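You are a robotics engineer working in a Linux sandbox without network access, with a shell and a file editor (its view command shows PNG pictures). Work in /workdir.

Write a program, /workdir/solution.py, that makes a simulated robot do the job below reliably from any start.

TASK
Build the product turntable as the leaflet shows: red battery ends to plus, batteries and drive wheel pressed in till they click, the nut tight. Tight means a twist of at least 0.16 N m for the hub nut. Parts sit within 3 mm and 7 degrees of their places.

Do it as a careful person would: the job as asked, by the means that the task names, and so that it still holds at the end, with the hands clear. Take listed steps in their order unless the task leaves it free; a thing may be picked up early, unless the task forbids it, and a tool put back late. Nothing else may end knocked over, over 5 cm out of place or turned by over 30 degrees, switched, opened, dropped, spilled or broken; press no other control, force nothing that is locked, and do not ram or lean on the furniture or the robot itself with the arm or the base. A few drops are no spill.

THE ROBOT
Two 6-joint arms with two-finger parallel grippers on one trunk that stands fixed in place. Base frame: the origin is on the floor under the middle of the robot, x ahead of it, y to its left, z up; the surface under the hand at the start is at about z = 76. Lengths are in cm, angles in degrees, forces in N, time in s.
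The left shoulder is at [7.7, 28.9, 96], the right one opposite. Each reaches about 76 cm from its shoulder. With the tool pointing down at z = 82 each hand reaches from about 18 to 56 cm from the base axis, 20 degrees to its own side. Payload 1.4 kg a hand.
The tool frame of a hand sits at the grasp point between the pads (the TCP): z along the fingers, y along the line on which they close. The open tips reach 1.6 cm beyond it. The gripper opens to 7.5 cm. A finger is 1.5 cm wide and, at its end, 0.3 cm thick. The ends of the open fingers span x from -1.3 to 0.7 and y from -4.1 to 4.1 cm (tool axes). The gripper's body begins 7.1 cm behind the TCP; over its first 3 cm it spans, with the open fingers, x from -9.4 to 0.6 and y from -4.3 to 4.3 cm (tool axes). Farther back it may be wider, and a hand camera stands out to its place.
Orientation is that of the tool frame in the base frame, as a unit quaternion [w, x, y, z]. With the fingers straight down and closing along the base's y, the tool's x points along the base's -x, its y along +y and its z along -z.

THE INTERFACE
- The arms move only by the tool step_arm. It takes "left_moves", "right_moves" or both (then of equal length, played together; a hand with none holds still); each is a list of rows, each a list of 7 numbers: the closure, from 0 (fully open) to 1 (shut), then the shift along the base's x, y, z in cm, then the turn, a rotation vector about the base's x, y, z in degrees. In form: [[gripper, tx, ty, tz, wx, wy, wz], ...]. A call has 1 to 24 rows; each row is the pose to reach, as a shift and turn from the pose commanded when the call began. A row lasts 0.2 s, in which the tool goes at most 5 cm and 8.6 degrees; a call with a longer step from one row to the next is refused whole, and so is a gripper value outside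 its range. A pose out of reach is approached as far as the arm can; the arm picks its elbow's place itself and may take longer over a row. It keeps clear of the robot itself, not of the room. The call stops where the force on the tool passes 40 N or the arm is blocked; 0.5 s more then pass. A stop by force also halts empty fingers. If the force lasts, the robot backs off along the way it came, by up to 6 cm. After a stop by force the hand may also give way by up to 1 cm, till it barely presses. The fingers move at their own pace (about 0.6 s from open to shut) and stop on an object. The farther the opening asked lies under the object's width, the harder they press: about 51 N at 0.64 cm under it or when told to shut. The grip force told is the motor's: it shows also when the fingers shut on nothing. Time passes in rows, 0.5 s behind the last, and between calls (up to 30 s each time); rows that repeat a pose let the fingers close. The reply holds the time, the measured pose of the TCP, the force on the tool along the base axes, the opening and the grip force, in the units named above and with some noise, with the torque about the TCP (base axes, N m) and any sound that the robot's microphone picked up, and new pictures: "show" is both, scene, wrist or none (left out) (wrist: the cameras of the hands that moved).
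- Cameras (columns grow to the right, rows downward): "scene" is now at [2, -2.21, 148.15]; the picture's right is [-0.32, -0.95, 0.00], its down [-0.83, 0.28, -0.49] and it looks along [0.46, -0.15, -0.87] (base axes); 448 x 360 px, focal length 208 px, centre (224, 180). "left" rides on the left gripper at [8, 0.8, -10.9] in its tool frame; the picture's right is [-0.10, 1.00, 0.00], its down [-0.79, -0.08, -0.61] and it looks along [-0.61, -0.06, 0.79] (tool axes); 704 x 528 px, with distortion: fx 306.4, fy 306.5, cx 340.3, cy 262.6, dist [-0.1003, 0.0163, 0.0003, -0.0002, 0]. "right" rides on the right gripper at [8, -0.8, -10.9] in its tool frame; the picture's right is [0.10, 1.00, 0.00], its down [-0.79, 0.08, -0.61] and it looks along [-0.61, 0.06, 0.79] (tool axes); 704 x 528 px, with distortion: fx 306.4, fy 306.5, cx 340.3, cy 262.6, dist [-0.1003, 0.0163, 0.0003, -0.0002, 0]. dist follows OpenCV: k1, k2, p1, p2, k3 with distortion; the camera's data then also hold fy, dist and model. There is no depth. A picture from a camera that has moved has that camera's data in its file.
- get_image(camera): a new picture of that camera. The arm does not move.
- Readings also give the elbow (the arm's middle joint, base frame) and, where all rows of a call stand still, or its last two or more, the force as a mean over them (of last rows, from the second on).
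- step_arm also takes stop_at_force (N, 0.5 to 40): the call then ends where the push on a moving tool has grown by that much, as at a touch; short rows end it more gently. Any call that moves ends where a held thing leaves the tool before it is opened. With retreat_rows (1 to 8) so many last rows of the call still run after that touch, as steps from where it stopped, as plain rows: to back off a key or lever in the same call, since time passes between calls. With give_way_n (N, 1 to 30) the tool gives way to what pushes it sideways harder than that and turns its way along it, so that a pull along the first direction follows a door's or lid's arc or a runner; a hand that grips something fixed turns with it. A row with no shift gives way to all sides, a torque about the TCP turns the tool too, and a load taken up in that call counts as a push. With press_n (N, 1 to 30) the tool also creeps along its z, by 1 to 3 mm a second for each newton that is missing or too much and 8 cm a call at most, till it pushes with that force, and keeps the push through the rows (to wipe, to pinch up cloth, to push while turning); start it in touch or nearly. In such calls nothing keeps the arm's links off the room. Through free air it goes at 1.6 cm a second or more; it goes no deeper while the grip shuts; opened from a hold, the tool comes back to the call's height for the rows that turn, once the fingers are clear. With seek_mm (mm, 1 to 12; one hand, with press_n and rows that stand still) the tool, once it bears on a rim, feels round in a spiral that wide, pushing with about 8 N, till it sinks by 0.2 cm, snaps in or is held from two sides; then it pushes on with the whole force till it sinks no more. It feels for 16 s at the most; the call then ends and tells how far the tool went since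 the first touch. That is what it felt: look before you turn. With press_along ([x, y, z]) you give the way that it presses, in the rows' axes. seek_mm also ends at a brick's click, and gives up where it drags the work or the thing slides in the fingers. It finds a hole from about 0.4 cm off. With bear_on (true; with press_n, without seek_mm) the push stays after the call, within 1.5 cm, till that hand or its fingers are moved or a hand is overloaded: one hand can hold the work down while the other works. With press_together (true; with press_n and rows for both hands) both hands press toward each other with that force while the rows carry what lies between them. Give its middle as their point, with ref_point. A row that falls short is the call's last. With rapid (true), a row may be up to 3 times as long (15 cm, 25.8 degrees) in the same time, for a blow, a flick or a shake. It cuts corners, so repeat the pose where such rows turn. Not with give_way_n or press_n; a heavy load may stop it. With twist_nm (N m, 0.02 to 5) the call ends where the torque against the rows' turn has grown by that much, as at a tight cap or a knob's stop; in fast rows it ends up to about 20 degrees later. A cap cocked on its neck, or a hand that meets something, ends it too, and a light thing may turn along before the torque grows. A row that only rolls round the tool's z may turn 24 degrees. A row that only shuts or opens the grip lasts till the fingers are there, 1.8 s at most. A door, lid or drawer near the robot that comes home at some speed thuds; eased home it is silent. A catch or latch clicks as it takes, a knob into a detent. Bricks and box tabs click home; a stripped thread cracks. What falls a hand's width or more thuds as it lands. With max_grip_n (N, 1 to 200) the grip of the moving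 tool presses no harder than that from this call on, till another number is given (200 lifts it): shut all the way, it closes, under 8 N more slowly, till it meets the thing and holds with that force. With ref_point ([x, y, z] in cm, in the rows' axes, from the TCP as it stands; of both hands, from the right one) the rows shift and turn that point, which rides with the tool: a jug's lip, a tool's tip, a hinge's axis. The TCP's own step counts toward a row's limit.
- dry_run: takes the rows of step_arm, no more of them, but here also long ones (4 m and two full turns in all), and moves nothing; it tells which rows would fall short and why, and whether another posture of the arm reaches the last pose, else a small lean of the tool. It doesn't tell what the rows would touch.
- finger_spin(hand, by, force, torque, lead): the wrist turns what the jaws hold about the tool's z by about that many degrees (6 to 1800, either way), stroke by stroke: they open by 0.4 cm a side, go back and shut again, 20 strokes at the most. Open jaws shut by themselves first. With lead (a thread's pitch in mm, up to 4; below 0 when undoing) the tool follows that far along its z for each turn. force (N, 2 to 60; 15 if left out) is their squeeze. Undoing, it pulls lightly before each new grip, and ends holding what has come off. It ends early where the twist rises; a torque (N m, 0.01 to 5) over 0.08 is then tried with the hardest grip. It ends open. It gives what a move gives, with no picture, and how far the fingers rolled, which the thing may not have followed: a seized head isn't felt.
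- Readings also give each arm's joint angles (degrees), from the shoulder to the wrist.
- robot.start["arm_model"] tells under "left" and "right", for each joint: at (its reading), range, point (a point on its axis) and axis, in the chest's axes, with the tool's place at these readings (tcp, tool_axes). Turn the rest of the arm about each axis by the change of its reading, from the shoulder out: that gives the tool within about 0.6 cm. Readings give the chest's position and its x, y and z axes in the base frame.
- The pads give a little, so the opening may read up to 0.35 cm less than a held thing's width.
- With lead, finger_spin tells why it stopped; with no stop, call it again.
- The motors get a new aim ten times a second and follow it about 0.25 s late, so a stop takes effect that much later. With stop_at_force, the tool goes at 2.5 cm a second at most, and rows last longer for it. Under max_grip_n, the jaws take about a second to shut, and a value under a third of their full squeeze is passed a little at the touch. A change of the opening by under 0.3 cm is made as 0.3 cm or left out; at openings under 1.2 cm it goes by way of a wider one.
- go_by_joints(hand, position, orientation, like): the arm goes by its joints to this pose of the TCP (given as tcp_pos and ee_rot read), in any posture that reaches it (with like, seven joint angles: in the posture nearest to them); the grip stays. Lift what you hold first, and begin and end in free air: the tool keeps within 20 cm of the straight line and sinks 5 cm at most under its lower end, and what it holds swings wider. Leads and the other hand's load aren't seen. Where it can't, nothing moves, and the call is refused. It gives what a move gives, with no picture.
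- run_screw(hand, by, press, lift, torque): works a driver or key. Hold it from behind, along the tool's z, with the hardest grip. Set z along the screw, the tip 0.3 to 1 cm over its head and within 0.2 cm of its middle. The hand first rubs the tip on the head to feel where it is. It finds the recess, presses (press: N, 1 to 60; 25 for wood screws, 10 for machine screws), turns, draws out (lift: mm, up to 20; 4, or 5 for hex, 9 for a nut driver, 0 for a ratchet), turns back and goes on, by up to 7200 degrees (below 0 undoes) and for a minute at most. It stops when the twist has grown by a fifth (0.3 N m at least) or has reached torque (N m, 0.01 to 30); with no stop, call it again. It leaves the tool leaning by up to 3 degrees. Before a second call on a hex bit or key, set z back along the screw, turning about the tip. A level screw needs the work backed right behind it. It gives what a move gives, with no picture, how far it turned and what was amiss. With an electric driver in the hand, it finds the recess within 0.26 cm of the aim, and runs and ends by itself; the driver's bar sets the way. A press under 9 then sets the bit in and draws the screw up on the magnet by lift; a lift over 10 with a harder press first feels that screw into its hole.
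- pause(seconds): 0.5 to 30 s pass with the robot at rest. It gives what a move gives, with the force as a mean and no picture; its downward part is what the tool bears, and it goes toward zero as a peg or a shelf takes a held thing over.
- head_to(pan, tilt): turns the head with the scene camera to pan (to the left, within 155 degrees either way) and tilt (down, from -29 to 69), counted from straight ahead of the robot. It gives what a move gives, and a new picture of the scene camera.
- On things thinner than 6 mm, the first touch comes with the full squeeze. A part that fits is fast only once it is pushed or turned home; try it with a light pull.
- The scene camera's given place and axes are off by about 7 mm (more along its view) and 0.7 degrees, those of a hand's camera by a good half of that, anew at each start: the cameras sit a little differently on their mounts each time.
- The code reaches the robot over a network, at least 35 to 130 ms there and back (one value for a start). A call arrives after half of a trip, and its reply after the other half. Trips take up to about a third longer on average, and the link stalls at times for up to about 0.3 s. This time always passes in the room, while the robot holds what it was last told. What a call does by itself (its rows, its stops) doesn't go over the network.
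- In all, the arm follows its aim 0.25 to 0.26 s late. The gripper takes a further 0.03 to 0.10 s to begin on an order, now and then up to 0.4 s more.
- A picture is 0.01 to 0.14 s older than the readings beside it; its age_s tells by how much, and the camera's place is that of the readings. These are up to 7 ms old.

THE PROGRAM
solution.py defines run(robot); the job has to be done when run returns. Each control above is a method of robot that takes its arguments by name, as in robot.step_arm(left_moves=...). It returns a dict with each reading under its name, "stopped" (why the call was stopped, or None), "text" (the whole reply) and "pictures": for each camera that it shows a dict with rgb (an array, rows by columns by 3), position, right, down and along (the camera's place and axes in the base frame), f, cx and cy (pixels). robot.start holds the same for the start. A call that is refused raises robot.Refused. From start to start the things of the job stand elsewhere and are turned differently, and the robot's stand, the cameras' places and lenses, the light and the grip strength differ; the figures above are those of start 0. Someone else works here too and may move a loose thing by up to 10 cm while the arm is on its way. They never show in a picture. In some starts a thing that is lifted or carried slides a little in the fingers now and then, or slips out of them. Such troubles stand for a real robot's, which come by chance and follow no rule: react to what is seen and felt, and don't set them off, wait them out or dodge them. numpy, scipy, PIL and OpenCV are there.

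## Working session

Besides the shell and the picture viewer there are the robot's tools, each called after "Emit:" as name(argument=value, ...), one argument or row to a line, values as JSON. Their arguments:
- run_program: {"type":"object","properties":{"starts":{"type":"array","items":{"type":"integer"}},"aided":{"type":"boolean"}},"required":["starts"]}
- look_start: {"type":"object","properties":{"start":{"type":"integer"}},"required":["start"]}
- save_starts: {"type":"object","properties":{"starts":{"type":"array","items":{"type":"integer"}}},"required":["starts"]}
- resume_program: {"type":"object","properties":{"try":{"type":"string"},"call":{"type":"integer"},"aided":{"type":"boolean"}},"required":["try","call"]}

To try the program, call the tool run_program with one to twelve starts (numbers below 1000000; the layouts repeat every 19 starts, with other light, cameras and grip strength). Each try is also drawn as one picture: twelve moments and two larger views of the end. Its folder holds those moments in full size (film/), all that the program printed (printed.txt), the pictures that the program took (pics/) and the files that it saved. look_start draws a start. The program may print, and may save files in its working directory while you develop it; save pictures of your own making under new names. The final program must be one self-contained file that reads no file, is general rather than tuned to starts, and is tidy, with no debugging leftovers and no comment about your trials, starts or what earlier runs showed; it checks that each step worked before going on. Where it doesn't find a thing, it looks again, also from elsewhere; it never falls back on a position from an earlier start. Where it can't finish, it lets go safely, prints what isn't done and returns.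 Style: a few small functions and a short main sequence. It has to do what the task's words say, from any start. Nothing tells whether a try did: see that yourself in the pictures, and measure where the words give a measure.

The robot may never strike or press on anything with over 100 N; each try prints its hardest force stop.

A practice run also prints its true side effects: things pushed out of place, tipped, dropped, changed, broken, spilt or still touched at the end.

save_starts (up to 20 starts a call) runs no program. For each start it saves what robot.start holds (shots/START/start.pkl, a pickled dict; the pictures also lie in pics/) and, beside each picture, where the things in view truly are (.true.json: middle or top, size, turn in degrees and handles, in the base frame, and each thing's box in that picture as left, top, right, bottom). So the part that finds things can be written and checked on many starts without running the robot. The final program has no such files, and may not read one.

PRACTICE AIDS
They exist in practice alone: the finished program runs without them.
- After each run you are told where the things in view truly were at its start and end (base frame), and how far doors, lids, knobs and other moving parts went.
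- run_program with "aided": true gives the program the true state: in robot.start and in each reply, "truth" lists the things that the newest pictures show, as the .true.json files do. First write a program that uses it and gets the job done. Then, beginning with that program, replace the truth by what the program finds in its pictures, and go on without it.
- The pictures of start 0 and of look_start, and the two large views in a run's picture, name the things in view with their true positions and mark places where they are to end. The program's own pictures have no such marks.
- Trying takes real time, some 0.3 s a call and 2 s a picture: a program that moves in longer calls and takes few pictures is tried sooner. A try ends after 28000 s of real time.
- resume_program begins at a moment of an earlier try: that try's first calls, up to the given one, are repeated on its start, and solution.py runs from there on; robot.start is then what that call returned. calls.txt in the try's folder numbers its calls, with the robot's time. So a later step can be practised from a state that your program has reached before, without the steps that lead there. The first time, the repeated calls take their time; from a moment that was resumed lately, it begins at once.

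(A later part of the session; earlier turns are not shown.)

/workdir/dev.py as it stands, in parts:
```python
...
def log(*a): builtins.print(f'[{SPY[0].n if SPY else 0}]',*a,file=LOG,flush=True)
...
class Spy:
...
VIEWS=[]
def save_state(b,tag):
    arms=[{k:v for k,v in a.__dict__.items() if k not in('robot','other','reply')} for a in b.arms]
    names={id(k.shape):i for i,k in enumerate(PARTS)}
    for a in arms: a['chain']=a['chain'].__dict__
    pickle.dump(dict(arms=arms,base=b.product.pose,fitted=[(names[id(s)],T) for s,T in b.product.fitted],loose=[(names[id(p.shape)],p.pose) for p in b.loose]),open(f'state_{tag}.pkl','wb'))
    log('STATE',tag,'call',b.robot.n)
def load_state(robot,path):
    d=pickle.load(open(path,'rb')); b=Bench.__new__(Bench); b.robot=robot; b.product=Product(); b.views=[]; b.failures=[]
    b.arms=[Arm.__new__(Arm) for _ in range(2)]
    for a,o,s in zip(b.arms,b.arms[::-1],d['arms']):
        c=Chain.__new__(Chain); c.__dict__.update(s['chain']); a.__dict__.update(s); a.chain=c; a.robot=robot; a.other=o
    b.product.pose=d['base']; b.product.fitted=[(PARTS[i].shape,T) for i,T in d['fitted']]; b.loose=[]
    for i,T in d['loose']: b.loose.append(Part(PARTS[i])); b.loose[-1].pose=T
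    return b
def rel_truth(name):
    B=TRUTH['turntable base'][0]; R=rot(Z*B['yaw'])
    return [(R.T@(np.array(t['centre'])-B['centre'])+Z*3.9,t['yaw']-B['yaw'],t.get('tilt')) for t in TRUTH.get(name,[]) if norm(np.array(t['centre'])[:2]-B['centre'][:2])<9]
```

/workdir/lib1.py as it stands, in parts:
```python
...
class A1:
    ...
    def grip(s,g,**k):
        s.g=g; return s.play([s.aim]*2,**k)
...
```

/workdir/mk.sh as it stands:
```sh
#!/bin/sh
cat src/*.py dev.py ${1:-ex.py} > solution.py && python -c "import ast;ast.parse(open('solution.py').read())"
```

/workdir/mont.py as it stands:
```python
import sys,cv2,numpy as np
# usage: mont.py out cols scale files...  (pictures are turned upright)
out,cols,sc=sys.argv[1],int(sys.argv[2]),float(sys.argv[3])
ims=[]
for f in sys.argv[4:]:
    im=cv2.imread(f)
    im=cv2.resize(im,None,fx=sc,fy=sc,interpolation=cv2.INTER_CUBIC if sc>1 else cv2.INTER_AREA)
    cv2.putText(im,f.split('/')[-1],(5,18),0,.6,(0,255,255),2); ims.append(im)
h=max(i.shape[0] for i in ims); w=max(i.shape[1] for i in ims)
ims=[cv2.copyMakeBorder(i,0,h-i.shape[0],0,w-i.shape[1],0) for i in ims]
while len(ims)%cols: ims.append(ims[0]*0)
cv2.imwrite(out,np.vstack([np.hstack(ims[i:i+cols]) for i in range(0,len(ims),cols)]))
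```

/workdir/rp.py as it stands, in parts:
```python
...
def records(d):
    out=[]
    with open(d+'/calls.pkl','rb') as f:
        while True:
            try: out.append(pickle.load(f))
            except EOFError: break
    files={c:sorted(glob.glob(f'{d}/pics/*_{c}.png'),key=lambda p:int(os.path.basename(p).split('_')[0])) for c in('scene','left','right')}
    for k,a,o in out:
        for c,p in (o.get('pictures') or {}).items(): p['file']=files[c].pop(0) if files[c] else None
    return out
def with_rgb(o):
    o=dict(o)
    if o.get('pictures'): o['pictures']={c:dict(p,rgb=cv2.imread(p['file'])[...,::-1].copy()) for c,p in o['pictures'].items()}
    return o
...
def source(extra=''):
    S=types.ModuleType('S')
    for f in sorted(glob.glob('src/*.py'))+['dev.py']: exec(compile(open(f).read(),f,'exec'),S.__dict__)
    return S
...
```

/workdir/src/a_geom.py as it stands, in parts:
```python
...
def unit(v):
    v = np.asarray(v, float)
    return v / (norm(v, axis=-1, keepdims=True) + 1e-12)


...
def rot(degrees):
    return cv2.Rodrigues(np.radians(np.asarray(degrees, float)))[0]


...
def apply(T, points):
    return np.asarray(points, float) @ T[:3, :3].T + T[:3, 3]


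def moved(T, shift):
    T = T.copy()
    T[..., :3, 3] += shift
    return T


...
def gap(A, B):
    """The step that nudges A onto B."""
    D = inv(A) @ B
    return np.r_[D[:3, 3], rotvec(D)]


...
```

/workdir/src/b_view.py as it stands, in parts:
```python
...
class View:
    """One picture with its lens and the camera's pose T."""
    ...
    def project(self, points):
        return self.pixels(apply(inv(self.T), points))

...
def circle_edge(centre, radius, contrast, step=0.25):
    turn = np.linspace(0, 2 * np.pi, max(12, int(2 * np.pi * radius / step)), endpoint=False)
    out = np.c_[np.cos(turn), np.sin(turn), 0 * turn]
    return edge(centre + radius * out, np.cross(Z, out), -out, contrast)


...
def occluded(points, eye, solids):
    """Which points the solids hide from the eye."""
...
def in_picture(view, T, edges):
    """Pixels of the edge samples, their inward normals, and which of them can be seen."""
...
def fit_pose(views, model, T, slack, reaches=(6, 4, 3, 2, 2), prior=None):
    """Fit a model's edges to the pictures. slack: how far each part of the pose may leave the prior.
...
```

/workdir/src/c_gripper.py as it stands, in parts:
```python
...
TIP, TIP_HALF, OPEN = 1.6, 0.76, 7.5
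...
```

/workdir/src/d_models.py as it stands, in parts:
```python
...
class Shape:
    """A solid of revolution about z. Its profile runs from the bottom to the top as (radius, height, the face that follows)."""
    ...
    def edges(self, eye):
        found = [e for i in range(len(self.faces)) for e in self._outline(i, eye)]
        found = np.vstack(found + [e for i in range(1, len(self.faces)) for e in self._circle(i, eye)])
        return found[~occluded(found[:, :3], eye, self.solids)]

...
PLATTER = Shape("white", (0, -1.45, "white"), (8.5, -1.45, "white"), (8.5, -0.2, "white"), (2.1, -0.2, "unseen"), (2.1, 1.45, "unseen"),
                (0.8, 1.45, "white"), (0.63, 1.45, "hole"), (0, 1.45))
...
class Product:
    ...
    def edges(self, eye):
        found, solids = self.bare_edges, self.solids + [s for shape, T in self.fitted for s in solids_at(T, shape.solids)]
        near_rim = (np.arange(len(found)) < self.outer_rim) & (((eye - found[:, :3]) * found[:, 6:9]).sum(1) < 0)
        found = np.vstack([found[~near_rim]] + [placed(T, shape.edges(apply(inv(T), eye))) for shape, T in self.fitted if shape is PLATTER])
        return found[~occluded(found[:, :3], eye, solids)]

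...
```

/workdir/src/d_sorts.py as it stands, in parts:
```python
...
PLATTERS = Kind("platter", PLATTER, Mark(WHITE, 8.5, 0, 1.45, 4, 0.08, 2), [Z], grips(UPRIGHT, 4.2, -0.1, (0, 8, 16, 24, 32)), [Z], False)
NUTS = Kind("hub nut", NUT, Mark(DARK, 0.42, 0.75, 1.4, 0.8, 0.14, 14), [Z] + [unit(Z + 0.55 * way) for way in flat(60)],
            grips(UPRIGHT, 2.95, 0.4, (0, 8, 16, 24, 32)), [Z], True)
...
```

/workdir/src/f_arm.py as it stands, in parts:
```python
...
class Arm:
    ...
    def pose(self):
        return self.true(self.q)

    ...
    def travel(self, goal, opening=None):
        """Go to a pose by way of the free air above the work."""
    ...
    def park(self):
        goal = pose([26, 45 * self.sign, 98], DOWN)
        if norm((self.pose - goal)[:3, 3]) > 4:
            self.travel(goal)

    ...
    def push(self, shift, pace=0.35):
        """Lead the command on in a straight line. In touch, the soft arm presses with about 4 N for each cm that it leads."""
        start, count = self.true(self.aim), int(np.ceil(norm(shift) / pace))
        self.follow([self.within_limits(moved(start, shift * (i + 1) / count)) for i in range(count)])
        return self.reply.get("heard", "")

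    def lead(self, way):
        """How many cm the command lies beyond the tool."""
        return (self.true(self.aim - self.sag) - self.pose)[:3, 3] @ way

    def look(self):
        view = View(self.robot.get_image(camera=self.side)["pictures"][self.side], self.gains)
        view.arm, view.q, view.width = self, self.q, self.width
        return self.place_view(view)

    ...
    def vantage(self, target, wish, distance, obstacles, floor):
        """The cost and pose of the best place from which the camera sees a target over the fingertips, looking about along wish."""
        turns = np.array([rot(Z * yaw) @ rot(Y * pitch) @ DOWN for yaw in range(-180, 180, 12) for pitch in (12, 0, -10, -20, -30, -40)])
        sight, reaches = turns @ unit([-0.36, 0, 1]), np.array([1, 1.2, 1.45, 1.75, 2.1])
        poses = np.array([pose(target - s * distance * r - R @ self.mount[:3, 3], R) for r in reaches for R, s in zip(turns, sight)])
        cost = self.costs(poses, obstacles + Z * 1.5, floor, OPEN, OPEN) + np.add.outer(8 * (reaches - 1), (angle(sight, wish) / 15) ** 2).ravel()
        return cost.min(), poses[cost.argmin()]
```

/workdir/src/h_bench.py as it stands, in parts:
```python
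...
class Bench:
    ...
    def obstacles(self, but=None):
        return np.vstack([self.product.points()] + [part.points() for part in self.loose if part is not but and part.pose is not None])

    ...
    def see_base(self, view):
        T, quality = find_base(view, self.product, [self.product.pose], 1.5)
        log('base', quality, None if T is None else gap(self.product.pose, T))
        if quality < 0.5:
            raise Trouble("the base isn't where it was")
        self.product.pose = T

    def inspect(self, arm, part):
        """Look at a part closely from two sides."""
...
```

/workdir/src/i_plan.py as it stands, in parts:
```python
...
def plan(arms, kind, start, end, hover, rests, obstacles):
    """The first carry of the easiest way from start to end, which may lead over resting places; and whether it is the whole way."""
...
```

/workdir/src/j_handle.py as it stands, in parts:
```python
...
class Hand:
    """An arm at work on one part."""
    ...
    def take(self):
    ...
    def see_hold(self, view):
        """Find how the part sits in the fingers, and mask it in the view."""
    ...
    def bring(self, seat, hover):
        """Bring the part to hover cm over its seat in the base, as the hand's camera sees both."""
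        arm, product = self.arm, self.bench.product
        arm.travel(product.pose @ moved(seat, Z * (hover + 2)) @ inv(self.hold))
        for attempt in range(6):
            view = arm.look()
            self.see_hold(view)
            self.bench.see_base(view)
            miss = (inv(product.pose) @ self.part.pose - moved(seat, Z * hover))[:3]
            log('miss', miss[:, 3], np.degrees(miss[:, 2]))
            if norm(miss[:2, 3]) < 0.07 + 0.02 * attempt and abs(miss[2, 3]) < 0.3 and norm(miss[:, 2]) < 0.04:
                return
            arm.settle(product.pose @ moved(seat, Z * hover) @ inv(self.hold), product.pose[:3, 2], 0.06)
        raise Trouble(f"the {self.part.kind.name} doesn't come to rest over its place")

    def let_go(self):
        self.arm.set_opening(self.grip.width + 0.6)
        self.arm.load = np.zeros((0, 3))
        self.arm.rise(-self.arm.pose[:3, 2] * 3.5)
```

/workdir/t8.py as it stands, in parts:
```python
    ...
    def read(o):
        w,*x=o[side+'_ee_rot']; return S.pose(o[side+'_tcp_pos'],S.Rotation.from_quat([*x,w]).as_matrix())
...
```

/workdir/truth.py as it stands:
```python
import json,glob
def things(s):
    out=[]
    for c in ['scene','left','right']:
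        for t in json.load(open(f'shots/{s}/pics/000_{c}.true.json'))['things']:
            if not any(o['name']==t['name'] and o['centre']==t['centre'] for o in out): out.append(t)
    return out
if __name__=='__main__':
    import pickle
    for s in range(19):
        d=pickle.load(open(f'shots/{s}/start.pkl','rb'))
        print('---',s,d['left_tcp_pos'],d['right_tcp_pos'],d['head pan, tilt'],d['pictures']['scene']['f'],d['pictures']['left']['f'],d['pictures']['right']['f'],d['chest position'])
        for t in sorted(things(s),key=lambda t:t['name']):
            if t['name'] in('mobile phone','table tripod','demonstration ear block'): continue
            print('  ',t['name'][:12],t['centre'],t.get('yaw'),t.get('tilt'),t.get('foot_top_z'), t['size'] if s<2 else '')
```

```bash
cd /workdir && cat runs/017_start0/log.txt | cut -c1-200 | grep -v -e ' hold ' -e ' base ' -e see_part -e inspect | sed 's/array//g' 
```

```text
[14] calibrated right [ 0.   -0.78 -0.19 -1.55  0.74  0.92  0.   -0.    0.04] [0.18 0.32 0.23 0.21 0.18 0.18]
[27] calibrated left [-1.94  0.77 -0.74  3.85 -0.08 -1.37  0.06  0.05  0.09] [0.1  0.26 0.26 0.17 0.48 0.13]
[27] STATE 0 call 27
[27] plan battery to 1 arm right grip 2 1.0378260234536953 3.829419189816753 total 10.867245213270449
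[32] fused [ 56.25 -22.48  77.92] [-0.87  0.5   0.02] 0.8682409957002772
[32] plan battery to 1 arm right grip 2 1.1391881922143274 3.829419189816753 total 10.968607382031081
[39] at part [ 0.11 -0.23 -0.02 -0.53  0.44  0.01]
[40] width 1.28 1.4 50.9
[44] miss [1.   0.52 2.52] [-0.01 -0.81  1.  ]
[52] miss [-0.06  0.06  0.02] [-0.   -0.04 -0.39]
[53] push [-1.2   2.7   2.66] [-0.2, -0.6, 1.5] [0.05, 0.04, 0.05] 1.28 lead 0.61
[54] push [-1.2   2.71  2.51] [0.5, -0.9, 4.4] [0.04, 0.08, 0.04] 1.28 lead 1.16
[55] push [-1.21  2.72  2.32] [1.7, -1.3, 6.5] [0.02, 0.05, 0.01] 1.28 lead 1.65
[56] >> step_arm None heard: snap
[56] push [-1.23  2.7   2.  ] [-0.3, -2.4, 6.1] [0.05, 0.02, 0.03] 1.28 lead 2.03
[57] eased [-1.19  2.64  2.04] [-4.3, -2.4, 1.1] [0.06, -0.09, 0.06] 1.28 lead 0.25
[58] seen [-1.14  2.71  2.06  1.   -0.01 -0.01] [(([-1.2,  2.7,  2. ]), -1.0, 5)]
[60] risen [0.49 3.1  4.51] [-0.4, 0.0, -1.1] [0.05, 0.0, -0.03] 1.97 lead -1.03
[61] after [(([-1.2,  2.7,  2. ]), -1.0, 5)]
[61] STATE 1 call 61
[61] plan battery to 1 arm right grip 12 0.7431467149681037 3.5482962021463385 total 10.291442917114441
[65] fused [ 55.7  -12.29  77.76] [-0.14  0.99 -0.02] 0.8255570421817634
[65] plan battery to 1 arm right grip 12 0.4981108891445745 3.5482962021463385 total 10.046407091290913
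[72] at part [-0.01 -0.19 -0.28  0.27 -2.09 -0.16]
[73] width 1.29 1.4 51.4
[78] miss [-0.3   0.34  2.91] [-0.04 -0.62  1.99]
[84] miss [ 0.16 -0.09  0.13] [-0.01 -0.03  1.13]
[86] miss [-0.   -0.03  0.23] [-0.    0.26  0.37]
[87] push [-1.26 -2.69  2.88] [0.2, -0.1, 1.2] [0.0, 0.05, 0.01] 1.29 lead 0.5
[88] push [-1.24 -2.7   2.62] [-0.4, -1.4, 4.1] [-0.01, 0.1, 0.03] 1.29 lead 0.94
[89] push [-1.22 -2.68  2.49] [0.2, 0.9, 6.1] [0.07, 0.07, 0.03] 1.29 lead 1.51
[90] >> step_arm None heard: snap
[90] push [-1.24 -2.69  2.01] [-0.2, 0.1, 7.6] [0.04, 0.12, -0.01] 1.29 lead 1.73
[91] eased [-1.13 -2.71  2.11] [0.3, 0.4, 1.1] [0.02, -0.03, 0.0] 1.29 lead 0.3
[92] seen [-1.21 -2.7   2.02  1.    0.01  0.02] [(([-1.25,  2.78,  2.  ]), -1.0, 5), (([-1.15, -2.62,  2.  ]), 1.0, 2)]
[94] risen [-1.71 -2.88  4.85] [0.5, 0.1, -1.6] [0.07, -0.04, 0.02] 1.99 lead -1.08
[95] after [(([-1.25,  2.78,  2.  ]), -1.0, 5), (([-1.15, -2.62,  2.  ]), 1.0, 2)]
[95] STATE 2 call 95
[95] plan motor to 1 arm right grip 0 1.40542922364847 5.725983964834165 total 13.131413188482636
[99] fused [44.71 15.33 78.68] [-0.03 -0.04  1.  ] 0.625150341655971
[99] plan motor to 1 arm right grip 0 1.541569056083745 5.725983964834165 total 13.267553020917909
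[106] at part [ 0.27  0.3  -0.    1.47 -0.14  0.12]
[107] width 2.35 2.5 51.3
[111] miss [-0.38 -0.87  1.88] [ 0.4   0.68 -0.01]
[116] miss [0.22 0.11 0.08] [ 0.02 -0.25 -0.  ]
[122] miss [-0.   -0.05  0.08] [ 0.01 -0.2  -0.  ]
[123] push [ 5.96 -0.03  2.76] [-0.2, -0.6, 1.1] [0.0, 0.06, 0.07] 2.35 lead 0.51
[124] push [5.96 0.   2.08] [1.9, -0.6, 3.1] [0.02, 0.1, 0.05] 2.35 lead 0.53
[125] push [5.94 0.01 2.03] [-3.6, -4.0, 9.6] [0.05, 0.02, 0.11] 2.35 lead 1.18
[126] push [5.94 0.01 1.98] [-7.5, -4.1, 16.4] [0.07, -0.02, 0.05] 2.35 lead 1.82
[127] push [5.93 0.08 1.85] [-10.1, -3.9, 19.0] [-0.1, 0.02, -0.05] 2.35 lead 2.39
[128] push [5.92 0.1  1.76] [-13.9, -7.2, 29.2] [0.01, 0.03, 0.07] 2.35 lead 2.99
[129] eased [5.93 0.09 1.87] [-3.0, -1.7, 1.0] [0.04, -0.06, 0.03] 2.35 lead 0.33
[130] seen [ 6.   -0.01  2.05  0.01 -0.02  1.  ] [(([5.9, 0.1, 2.5]), 17.0, 1)]
[132] risen [ 6.93 -1.24  5.08] [1.6, 0.9, -0.3] [0.02, -0.07, -0.05] 3.04 lead 0.14
[133] after [(([5.9, 0. , 2.4]), 17.0, 0)]
[133] STATE 3 call 133
[133] plan drive wheel to 1 arm right grip 5 0.42327594161562765 0.11402881089588363 total 6.5373047525115116
[137] fused [40.08 11.6  78.09] [-0.02 -0.04  1.  ] 0.9415167465446274
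[137] plan drive wheel to 1 arm right grip 5 0.3496815187268543 0.11402881089588363 total 6.463710329622738
[147] at part [-0.12  0.15 -0.29 -0.83  0.29 -0.26]
[148] width 2.55 2.7 50.7
[152] miss [-1.05  0.46  2.22] [ 0.05 -0.04 -0.  ]
[157] miss [0.2  0.03 0.04] [-0.22  0.07 -0.  ]
[163] miss [-0.02  0.01 -0.06] [-0.17  0.38 -0.  ]
[164] push [5.92 0.09 4.53] [-1.1, -0.8, 1.5] [0.03, 0.07, 0.01] 2.55 lead 0.76
[165] push [5.93 0.06 3.88] [-0.6, -0.3, 4.1] [0.05, 0.0, 0.03] 2.55 lead 0.8
[166] push [5.9  0.09 3.82] [0.9, -0.6, 6.5] [0.08, 0.08, 0.01] 2.55 lead 1.44
[167] push [5.9  0.08 3.79] [0.7, 0.6, 8.9] [0.08, 0.05, -0.03] 2.55 lead 2.11
[168] push [5.93 0.05 3.76] [4.5, 1.5, 11.8] [0.09, 0.03, 0.05] 2.55 lead 2.78
[169] >> step_arm None heard: snap
[169] push [5.97 0.08 3.64] [2.4, 0.5, 15.7] [0.1, 0.06, -0.03] 2.55 lead 3.36
[170] eased [ 5.97 -0.09  3.83] [0.8, 0.4, 2.9] [0.03, -0.09, 0.01] 2.55 lead 0.4
[171] seen [ 5.94 -0.08  3.83 -0.01  0.01  1.  ] [(([5.9, 0. , 3.7]), 245.0, 1)]
[173] risen [5.71 0.38 6.75] [-0.3, -0.9, -1.8] [0.08, -0.04, 0.03] 3.25 lead -1.05
[174] after [(([5.9, 0. , 3.7]), 245.0, 0)]
[174] STATE 4 call 174
[174] plan roller to 1 arm right grip 0 0.0014254475283495753 7.218886621804061 total 13.220312069332412
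[178] fused [36.37  1.43 78.72] [0.16 0.99 0.01] 0.9688037847273921
[178] plan roller to 1 arm right grip 0 0.0006535239877739236 7.218886621804061 total 13.219540145791836
[185] at part [-0.04 -0.11 -0.11 -0.1  -0.28  0.24]
[186] width 1.72 1.8 50.8
[190] miss [ 0.01 -0.31  2.28] [ 0.01 -0.   -0.27]
[194] miss [0.16 0.19 0.17] [-0.14  0.07 -0.16]
[198] miss [-0.07 -0.03 -0.08] [ 0.17 -0.09 -0.02]
[199] push [2.74 5.28 4.19] [0.2, -0.2, 1.0] [0.0, 0.04, 0.04] 1.72 lead 0.51
[200] push [2.81 5.33 3.65] [-1.0, -1.3, 4.5] [0.05, 0.05, 0.03] 1.72 lead 0.67
[201] push [2.76 5.29 3.64] [0.8, 0.1, 6.6] [0.04, 0.11, 0.02] 1.72 lead 1.35
[202] push [2.74 5.28 3.62] [2.7, 1.4, 10.3] [0.03, 0.15, 0.05] 1.72 lead 2.03
[203] eased [2.72 5.28 3.7 ] [4.5, 0.7, 2.9] [0.07, 0.07, 0.03] 1.72 lead 0.28
[204] seen [ 2.68  5.32  3.63 -0.47 -0.88  0.  ] [(([2.71, 5.25, 3.7 ]), 63.0, 9)]
[206] risen [3.24 4.95 6.43] [0.2, 0.3, -2.1] [0.05, -0.04, -0.03] 2.41 lead -1.21
[207] after [(([2.71, 5.25, 3.4 ]), 62.0, 5)]
[207] STATE 5 call 207
[207] plan roller to 1 arm left grip 0 0.011614337655542262 7.2215602133197105 total 13.233174550975253
[212] fused [42.86  2.97 78.62] [-0.62  0.77  0.14] 0.9507552020736431
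[212] plan roller to 1 arm left grip 0 0.07216965448631658 7.2215602133197105 total 13.293729867806027
[219] at part [-0.01  0.09 -0.22 -0.44 -0.02  0.28]
[220] width 1.7 1.8 51.4
[225] miss [-0.27 -0.24  1.71] [ 0.   -0.15  0.54]
[234] miss [-0.4  -0.03 -0.27] [ 0.   -0.06  0.09]
[240] miss [-0.02 -0.   -0.28] [ 0.   -0.14  0.23]
[241] push [-5.96  0.    4.33] [0.8, 0.2, 1.0] [0.0, 0.04, -0.01] 1.7 lead 0.86
[242] push [-5.96 -0.04  3.6 ] [1.1, -0.2, 1.2] [0.04, 0.07, -0.02] 1.7 lead 0.83
[243] push [-5.92 -0.02  3.46] [3.0, -2.7, 6.3] [0.1, 0.11, -0.04] 1.7 lead 1.39
[244] push [-5.93 -0.05  3.42] [3.6, -1.2, 9.0] [0.14, 0.19, 0.01] 1.7 lead 2.05
[245] eased [-6.03 -0.03  3.56] [-0.8, 1.4, 0.6] [0.01, 0.04, -0.02] 1.7 lead 0.35
[246] seen [-6.02 -0.08  3.56 -1.   -0.    0.01] [(([2.71, 5.25, 3.4 ]), 62.0, 5), (([-6. , -0.1,  3.5]), 0.0, 39)]
[248] risen [-6.02 -0.84  6.29] [-0.4, 0.1, -0.9] [-0.05, 0.01, -0.05] 2.4 lead -1.3
[249] after [(([2.71, 5.25, 3.4 ]), 62.0, 5), (([-6. , -0.1,  3.4]), 0.0, 37)]
[249] STATE 6 call 249
[249] plan roller to 1 arm right grip 0 0.0002948823758517504 7.20467005743436 total 13.20496493981021
[256] fused [29.54  9.67 78.37] [0.43 0.9  0.03] 0.9218889738372129
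[256] plan roller to 1 arm right grip 0 0.002715469434855728 7.20467005743436 total 13.207385526869215
[262] at part [ 0.01 -0.15  0.1   0.18 -0.66 -0.07]
[263] width 1.72 1.8 51.2
[268] miss [0.15 0.27 2.35] [-0.07 -0.04 -0.1 ]
[273] miss [ 0.17  0.01 -0.04] [-0.18 -0.1   0.04]
[275] miss [ 0.    0.03 -0.02] [ 0.25  0.14 -0.2 ]
[276] push [ 2.73 -5.21  4.29] [-0.8, -1.8, 1.6] [-0.01, 0.05, -0.02] 1.72 lead 0.47
[277] push [ 2.71 -5.15  3.82] [0.1, 0.0, 4.3] [0.06, 0.0, 0.0] 1.72 lead 0.69
[278] push [ 2.71 -5.16  3.78] [-2.2, -1.0, 9.0] [0.03, -0.11, 0.02] 1.72 lead 1.35
[279] push [ 2.7  -5.15  3.77] [-0.9, -1.0, 13.6] [0.1, -0.08, 0.05] 1.72 lead 2.03
[280] eased [ 2.73 -5.19  3.84] [-1.5, -0.7, 1.6] [0.06, -0.09, -0.02] 1.72 lead 0.29
[281] seen [ 2.68 -5.2   3.8   0.47 -0.88 -0.01] [(([ 2.79, -5.15,  3.8 ]), 119.0, 10), (([2.71, 5.25, 3.4 ]), 62.0, 5), (([-6. , -0.1,  3.4]), 0.0, 37)]
[283] risen [ 3.16 -4.89  7.01] [-0.5, 0.4, -2.0] [0.04, -0.01, -0.02] 2.41 lead -0.71
[284] after [(([ 2.79, -5.35,  3.4 ]), 119.0, 7), (([2.71, 5.25, 3.4 ]), 62.0, 5), (([-6. , -0.1,  3.4]), 0.0, 37)]
[284] STATE 7 call 284
[284] plan platter to 1 arm right grip 4 0.0007964287950979836 0.0015792549053988002 total 6.002375683700497
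[289] fused [ 38.96 -40.85  78.45] [-0.    0.01  1.  ] 0.5841179663906717
[289] plan platter to 1 arm right grip 4 0.0005657202767538778 0.0015792549053988002 total 6.002144975182152
[297] at part [-0.02 -0.11 -0.23  0.14  0.48  0.21]
[298] width 4.32 4.2 50.8
```

View /workdir/runs/017_start0/film.png

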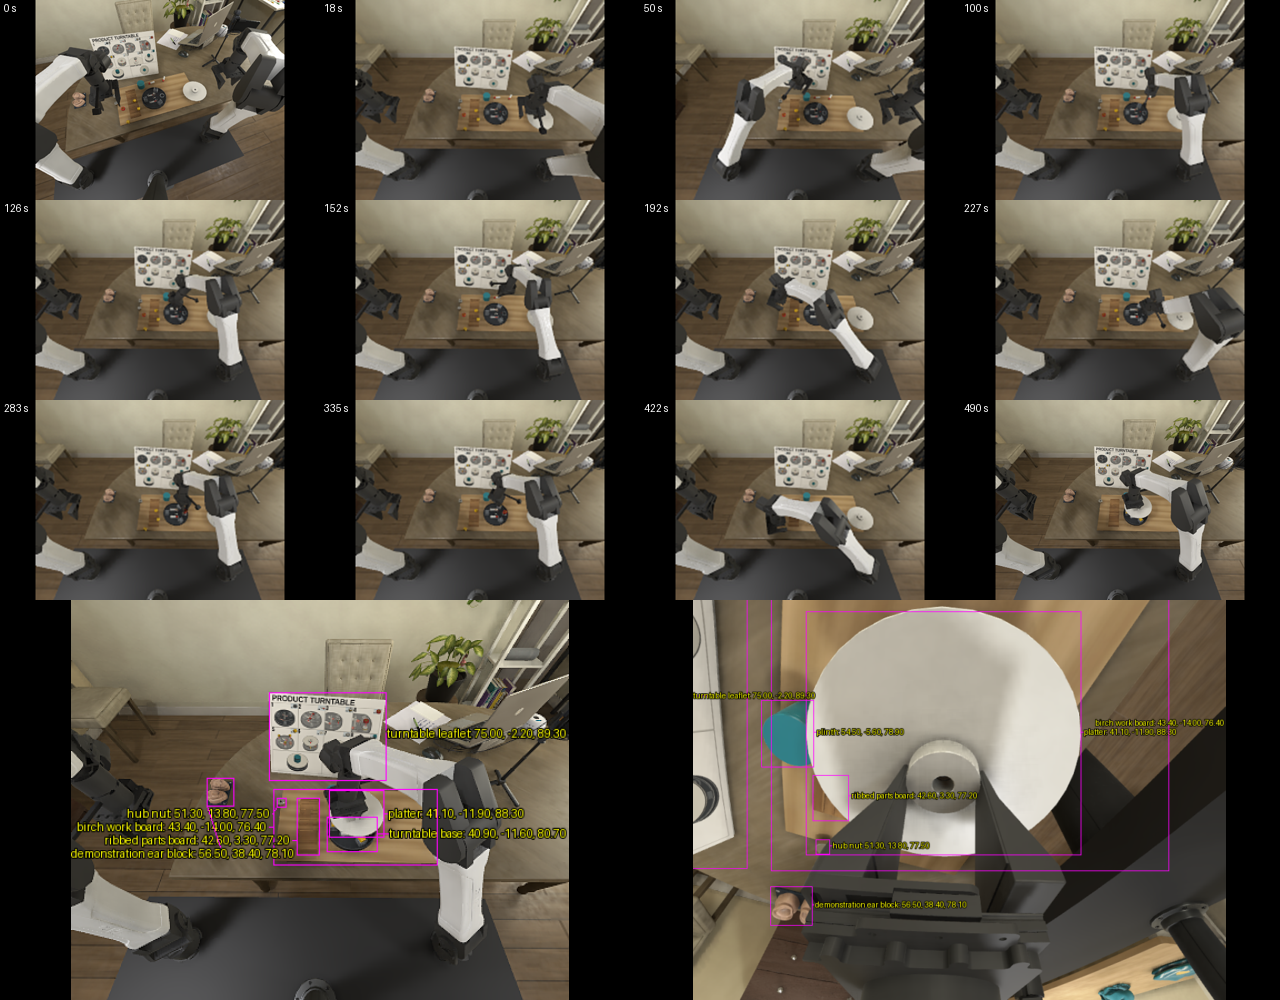

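```bash
cd /workdir
python - <<'EOF'
import truth,numpy as np
for s in range(19):
    T=truth.things(s); L=[t for t in T if 'leaflet' in t['name']]
    P=[t for t in T if t['name'] in('roller','motor','platter','plinth','battery','drive wheel','hub nut')]
    print(s,L and (L[0]['centre'],L[0]['size'],L[0]['yaw'],L[0].get('tilt')),max(p['centre'][0] for p in P))
EOF
python - <<'EOF'
s=open('/workdir/src/j_handle.py').read()
s=s.replace("""            self.bench.see_base(view)
""","""            if self.shape is not PLATTER:
                self.bench.see_base(view)
""")
open('/workdir/src/j_handle.py','w').write(s)
EOF
cat > ex.py <<'EOF'
def feel(arm,b,h,what):
    log(what,(inv(b.product.pose)@arm.pose@h.hold)[:3,3],arm.reply[arm.side+'_ft_force'],arm.reply[arm.side+'_moment'],arm.width,'lead',round(arm.lead(-Z),2))
SEATS={7:(PLATTERS,pose(Z*4.85),5.2,1),8:(NUTS,pose(Z*7.05),2.3,1)}
def do(b,i):
        kind,seat,hover,deep=SEATS[i]
        part=[p for p in b.loose if p.kind is kind][0]
        carry,whole=plan(b.arms,kind,part.pose,b.product.pose@seat,hover,lambda:[],b.obstacles(part))
        if kind is PLATTERS:
            carry.arm.other.park(); carry.arm.travel(moved(carry.end,Z*hover)@carry.grip.T,OPEN); b.see_base(carry.arm.look())
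        b.inspect(carry.arm,part)
        carry,whole=plan([carry.arm],kind,part.pose,b.product.pose@seat,hover,lambda:[],b.obstacles(part))
        s=inv(b.product.pose)@carry.end
        h=Hand(b,part,carry); h.take(); h.bring(s,hover); arm=h.arm
        down=-b.product.pose[:3,2]
        while arm.lead(down)<deep+.5:
            heard=arm.push(down*.7); feel(arm,b,h,'push')
            if heard: break
        arm.push(-down*(arm.lead(down)-.2),1); feel(arm,b,h,'eased')
        v=arm.look(); h.see_hold(v); log('seen',(inv(b.product.pose)@part.pose)[:3,[3,2]].T.ravel(),rel_truth(kind.name))
        h.let_go(); feel(arm,b,h,'risen'); arm.look(); log('after',rel_truth(kind.name))
        b.loose.remove(part); b.product.fitted.append((kind.shape,s)); save_state(b,i+1)
        return arm
def run(robot):
    b=load_state(Spy(robot),'/workdir/runs/017_start0/state_7.pkl')
    arm=do(b,7)
    c=b.product.pose[:3,3]+Z*4
    for turn,slope,d in((0,.3,22),(-50,1.5,24),(0,1.8,24),(50,1.5,24),(0,.8,17)):
        wish=rot(Z*turn)@unit((c-arm.chain.foot)*[1,1,0])*slope-Z
        cost,T=arm.vantage(c,wish,d,b.obstacles(),80); arm.travel(T,OPEN); arm.look()
    save_state(b,'8b')
    pickle.dump([(v.n,v.T) for v in VIEWS],open('views.pkl','wb'))
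EOF
./mk.sh
```

```text
0 [] 55.4
1 [] 54.2
2 [] 58.7
3 [] 61.8
4 [] 68.4
5 ([72.0, -13.8, 89.3], [42.0, 19.3, 26.5], -82.0, 0) 51.7
6 [] 60.5
7 ([72.0, 2.3, 89.3], [42.0, 19.3, 26.5], -104.0, 0) 50.8
8 [] 62.4
9 [] 57.9
10 [] 66.7
11 [] 53.4
12 ([69.3, -5.9, 89.3], [42.0, 19.3, 26.5], -83.0, 0) 51.6
13 [] 62.9
14 [] 58.0
15 ([66.2, -14.8, 89.3], [42.0, 19.3, 26.5], -86.0, 0) 50.7
16 ([69.2, 16.1, 89.3], [42.0, 19.3, 26.5], -79.0, 0) 50.9
17 [] 66.0
18 [] 59.3
```

Emit:
resume_program(
  try="017_start0",
  call=284,
  aided=true,
)

```text
start 0: the program ran to its end; ended at 533 s after 54 calls; force stops 0; side effects: none; picture: runs/018_start0/film.png
truly, at the start (base frame, cm): turntable base middle [41.5, -11.7, 80.7], turned -91.0 degrees; roller middle [29.9, 8.8, 77.8], turned -118.0 degrees; roller middle [36.4, 0.4, 78.4], turned -101.0 degrees; roller middle [43.0, 1.8, 78.5], turned 127.0 degrees; motor middle [44.8, 13.9, 78.4], turned -25.0 degrees; platter middle [37.9, -41.4, 78.2], turned 21.0 degrees; plinth middle [54.5, -5.6, 78.9], turned 80.0 degrees; battery middle [55.4, -23.7, 77.5], turned 148.0 degrees; battery middle [55.0, -13.6, 77.5], turned 97.0 degrees; drive wheel middle [40.2, 10.5, 77.3], turned 69.0 degrees; hub nut middle [51.3, 13.8, 77.5], turned -80.0 degrees; ribbed parts board middle [42.6, 3.3, 77.2], turned -91.0 degrees; birch work board middle [43.4, -14.0, 76.4], turned -91.0 degrees; table tripod middle [60.1, -67.8, 94.2], turned -90.0 degrees; mobile phone middle [55.3, -75.5, 108.4], turned -112.0 degrees; demonstration ear block middle [56.5, 38.4, 78.1], turned -90.0 degrees
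truly, at the end (base frame, cm): turntable base middle [40.9, -11.6, 80.7], turned -91.0 degrees; roller middle [35.5, -14.3, 80.2], turned 28.0 degrees; roller middle [46.1, -14.4, 80.2], turned -29.0 degrees; roller middle [40.9, -5.6, 80.2], turned -91.0 degrees; motor middle [40.8, -17.5, 79.2], turned -74.0 degrees; platter middle [40.9, -11.6, 81.7], turned 42.0 degrees; plinth middle [54.5, -5.6, 78.9], turned 80.0 degrees; battery middle [43.6, -10.4, 78.7], turned -92.0 degrees; battery middle [38.2, -10.3, 78.8], turned -90.0 degrees; drive wheel middle [40.8, -17.5, 80.5], turned 154.0 degrees; hub nut middle [51.3, 13.8, 77.5], turned -80.0 degrees; birch work board middle [43.4, -14.0, 76.4], turned -91.0 degrees; ribbed parts board middle [42.6, 3.3, 77.2], turned -91.0 degrees; turntable leaflet middle [75.0, -2.2, 89.3], turned -96.0 degrees; demonstration ear block middle [56.5, 38.4, 78.1], turned -90.0 degrees
truly, parts that move: camera swivel arm turns from -90 (shut) to 90 (open) degrees: -0 at the start, -0 to -0 on the way, -0 at the end; right mouse button slides from 0 (shut) to 1 (open) mm: -0 at the start, -0 to -0 on the way, -0 at the end; mouse wheel turns from 0 (shut) to 360 (open) degrees: -0 at the start, -0 to -0 on the way, -0 at the end
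```

```bash
cd /workdir && cat runs/018_start0/log.txt | cut -c1-200 | sed 's/array//g'; ls runs/018_start0/pics/*.png | tail -9 | xargs python mont.py v/a.png 3 0.7
```

```text
[0] plan platter to 1 arm right grip 4 0.0007964287950979836 0.0015792549053988002 total 6.002375683700497
[2] base 0.7813253940701801 [ 0.21  0.05  0.05  0.21 -0.39 -0.11]
[5] inspect platter 0.12478389892998457 [(([ 38.99, -41.04,  78.25]), ([0.  , 0.02, 1.  ]), 0.81)]
[7] inspect platter 0.12527682952627234 [(([ 39.24, -40.7 ,  78.24]), ([-0.01,  0.  ,  1.  ]), 0.81)]
[7] fused [ 38.99 -40.84  78.5 ] [-0.01  0.01  1.  ] 0.5899392602332916
[7] plan platter to 1 arm right grip 4 0.0004440003429856591 0.0006419976085780404 total 6.001085997951564
[9] see_part 0.9463172825964861 [-0.03 -0.15 -0.24] 0.6616319255924447
[12] see_part 0.935536819950815 [0.1  0.18 0.04] 0.1314833044935677
[14] see_part 0.8727686159209965 [ 0.07  0.03 -0.05] 0.3423908191941885
[14] at part [ 0.07 -0.12 -0.24  0.4   0.7   0.03]
[15] width 4.32 4.2 50.6
[17] hold 0.7420478791278591 [ 0.   -0.02 -0.01  0.04 -0.11  0.  ] [-0.09 -0.02  1.94]
[19] hold 0.710196683740132 [-0.08 -0.   -0.01 -0.14 -0.25 -0.01] [-0.02 -0.02  1.95]
[19] miss [ 0.67 -0.04  1.67] [-1.06 -0.48 -0.01]
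[28] hold 0.710249835697549 [ 0.   -0.    0.    0.01  0.03 -0.  ] [-0.02 -0.02  1.95]
[28] miss [-0.08 -0.09  0.08] [-0.03  0.3  -0.  ]
[33] hold 0.7055024563240818 [ 0.   -0.    0.   -0.01  0.03 -0.  ] [-0.02 -0.02  1.95]
[33] miss [-0.02 -0.06 -0.08] [ 0.05  0.18 -0.  ]
[34] push [-0.02 -0.03  9.22] [0.8, -0.4, -0.7] [-0.02, 0.09, 0.05] 4.28 lead 0.47
[35] push [-0.03 -0.    8.76] [0.0, 0.0, -0.5] [-0.03, 0.07, 0.0] 4.28 lead 0.71
[36] push [-0.03 -0.02  7.94] [0.6, -0.5, -0.6] [0.0, 0.09, 0.05] 4.28 lead 0.58
[37] push [-0.09  0.02  7.25] [-0.9, -1.9, 1.6] [-0.04, 0.0, -0.01] 4.28 lead 0.6
[38] push [-0.08  0.01  7.23] [3.3, -0.4, 6.5] [-0.06, 0.05, -0.01] 4.28 lead 1.27
[39] push [-0.1   0.01  7.22] [2.5, -0.1, 9.1] [-0.12, -0.06, -0.04] 4.28 lead 1.96
[40] eased [-0.08 -0.03  7.29] [-1.7, -1.6, -1.5] [0.02, -0.01, 0.0] 4.28 lead 0.27
[41] hold 0.710466642190647 [ 0.    0.   -0.    0.    0.01 -0.  ] [-0.02 -0.02  1.95]
[41] seen [-0.08 -0.03  7.29 -0.    0.    1.  ] [(([-0.3 , -0.11,  7.1 ]), 134.0, 1)]
[43] risen [-0.37  0.17 10.68] [-0.4, -0.3, -1.8] [0.05, -0.04, 0.01] 4.78 lead -0.61
[44] after [(([0. , 0. , 4.9]), 133.0, 0)]
[44] STATE 8 call 44
[54] STATE 8b call 54
```

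View /workdir/v/a.png

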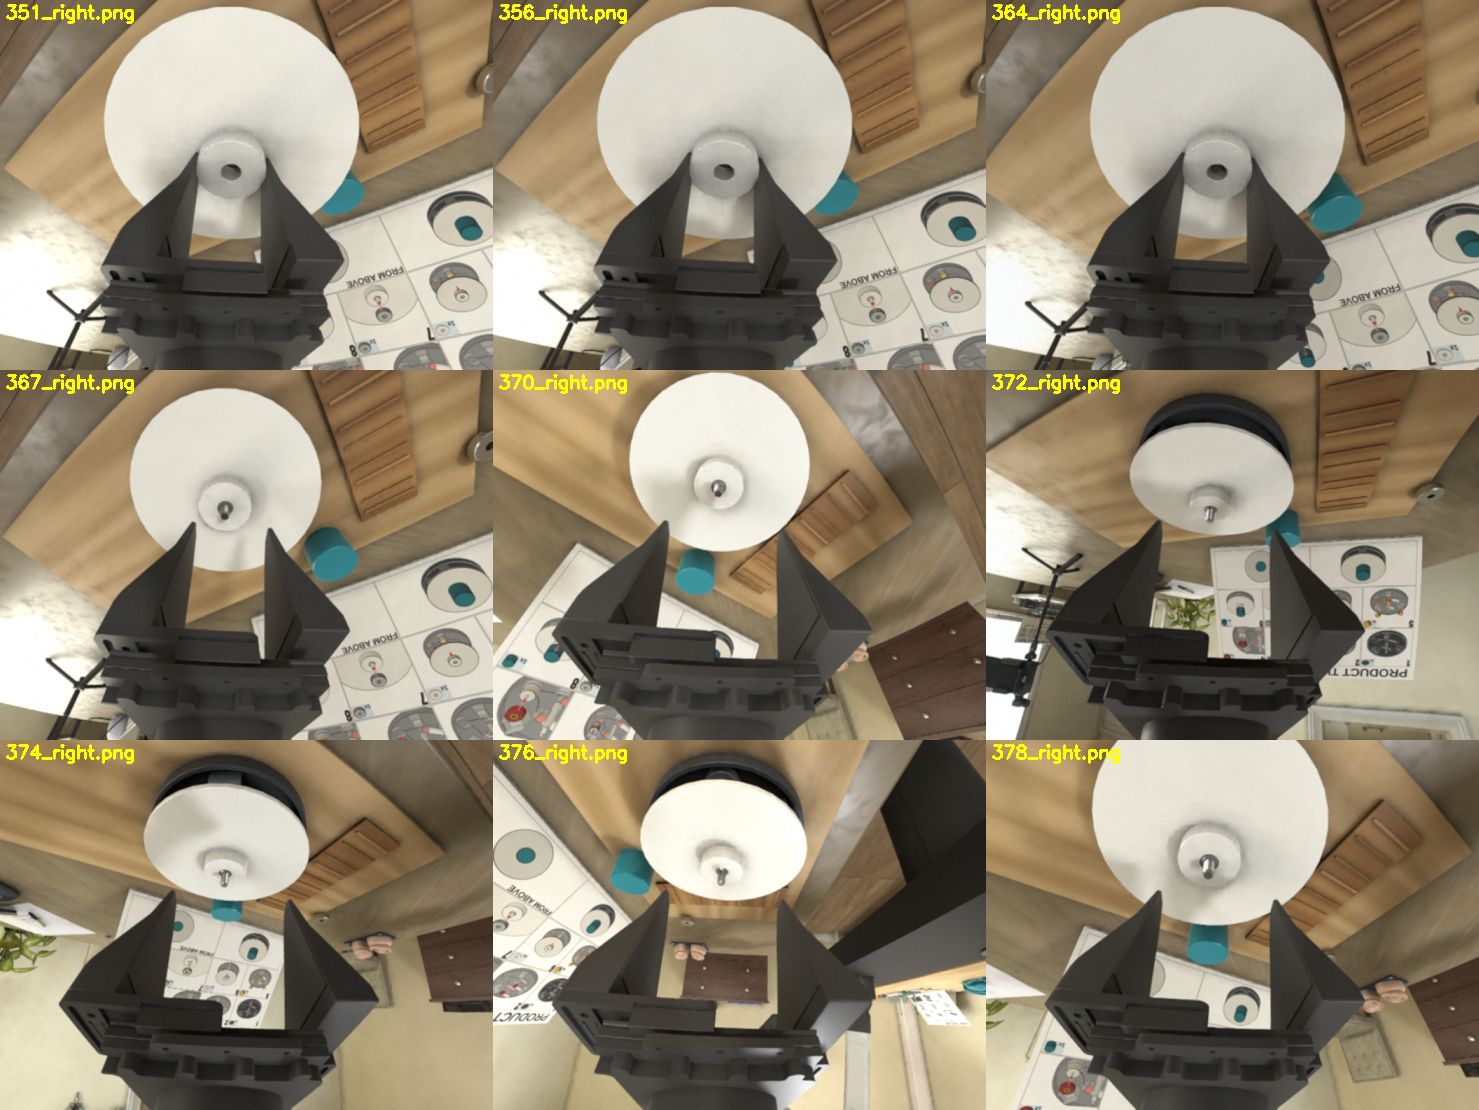

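```bash
cd /workdir && cat > dv.py <<'EOF'
"""dev vision helpers"""
from rp import *
def view_of(S,o,side,gains=1.0): return S.View(with_rgb(o)['pictures'][side],gains)
def draw(S,view,T,edges,sc=4,half=60,centre=None,col=(255,0,255),im=None):
    uv,n,seen=S.in_picture(view,T,edges); c=np.rint(view.project(T[:3,3]) if centre is None else centre).astype(int)
    if im is None:
        M=np.array([[sc,0,-(c[0]-half)*sc],[0,sc,-(c[1]-half)*sc]],float)
        im=cv2.warpAffine(view.rgb[...,::-1].copy(),M,(int(2*half*sc),)*2,flags=cv2.INTER_CUBIC)
    for p,s in zip(uv,seen):
        if s: cv2.circle(im,tuple(np.rint((p-c+half)*sc).astype(int)),1,col,-1)
    return im
def tile(ims,cols,out='v/a.png'):
    ims=list(ims)
    while len(ims)%cols: ims.append(ims[0]*0)
    cv2.imwrite(out,np.vstack([np.hstack(ims[i:i+cols]) for i in range(0,len(ims),cols)]))
EOF
cat > t9.py <<'EOF'
from dv import *
S=source(); d='runs/018_start0'
rec=[]
with open(d+'/calls.pkl','rb') as f:
    while True:
        try: rec.append(pickle.load(f))
        except EOFError: break
files=sorted(glob.glob(d+'/pics/*_right.png'))[-5:]
st=pickle.load(open(d+'/state_8b.pkl','rb')); VT=dict(pickle.load(open(d+'/views.pkl','rb')))
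idx=[i for i,(k,a,o) in enumerate(rec) if k=='get_image'][-5:]
views=[]
for i,f in zip(idx,files):
    o=rec[i][2]; o['pictures']['right']['file']=f; v=view_of(S,o,'right',st['arms'][1]['gains']); v.T=VT[i]; views.append(v)
B=st['base']
def shape(p):
    return S.Shape("white",(0,p[0]-.3,"white"),(8.5,p[0]-.3,"white"),(8.5,p[0],"white"),(p[1],p[0],"plain"),(p[1],p[2],"plain"),(0.8,p[2],"unseen"),(0,p[2]))
sh=shape([4.7,2.2,6.3])
ims=[]
for v in views:
    def model(eye):
        b=S.circle_edge(S.Z*0,8.5,S.DARK); b=b[((eye-b[:,:3])*b[:,6:9]).sum(1)<0]; b[:,6:9]=S.Z
        b=b[~S.occluded(b[:,:3],eye,sh.solids)]
        return np.vstack([sh.edges(eye),b])
    T,q=S.fit_pose([v],model,B,[.3,.3,.3,1,1,1]); print(q,S.gap(B,T))
    e=np.vstack([model(S.apply(np.linalg.inv(T),v.T[:3,3])),S.circle_edge(S.Z*7.9,.42,S.ANY,.1),S.circle_edge(S.Z*6.3,2.2,S.ANY)])
    ims.append(draw(S,v,T,e,2,150,v.project(S.apply(T,S.Z*4))))
tile(ims,3)
EOF
python t9.py
```

```text
0.8361360430481427 [ 0.22  0.05  0.23  0.25  0.05 -0.  ]
0.5265022934560675 [ 0.4   0.26  0.2   0.1  -0.41 -0.  ]
0.48441000644507753 [0.15 0.51 0.12 0.63 0.1  0.01]
0.5786110652334286 [-0.25  0.3   0.24  0.42  0.89 -0.  ]
0.7468760421598909 [ 0.15  0.34  0.2   0.63 -0.06 -0.  ]
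```

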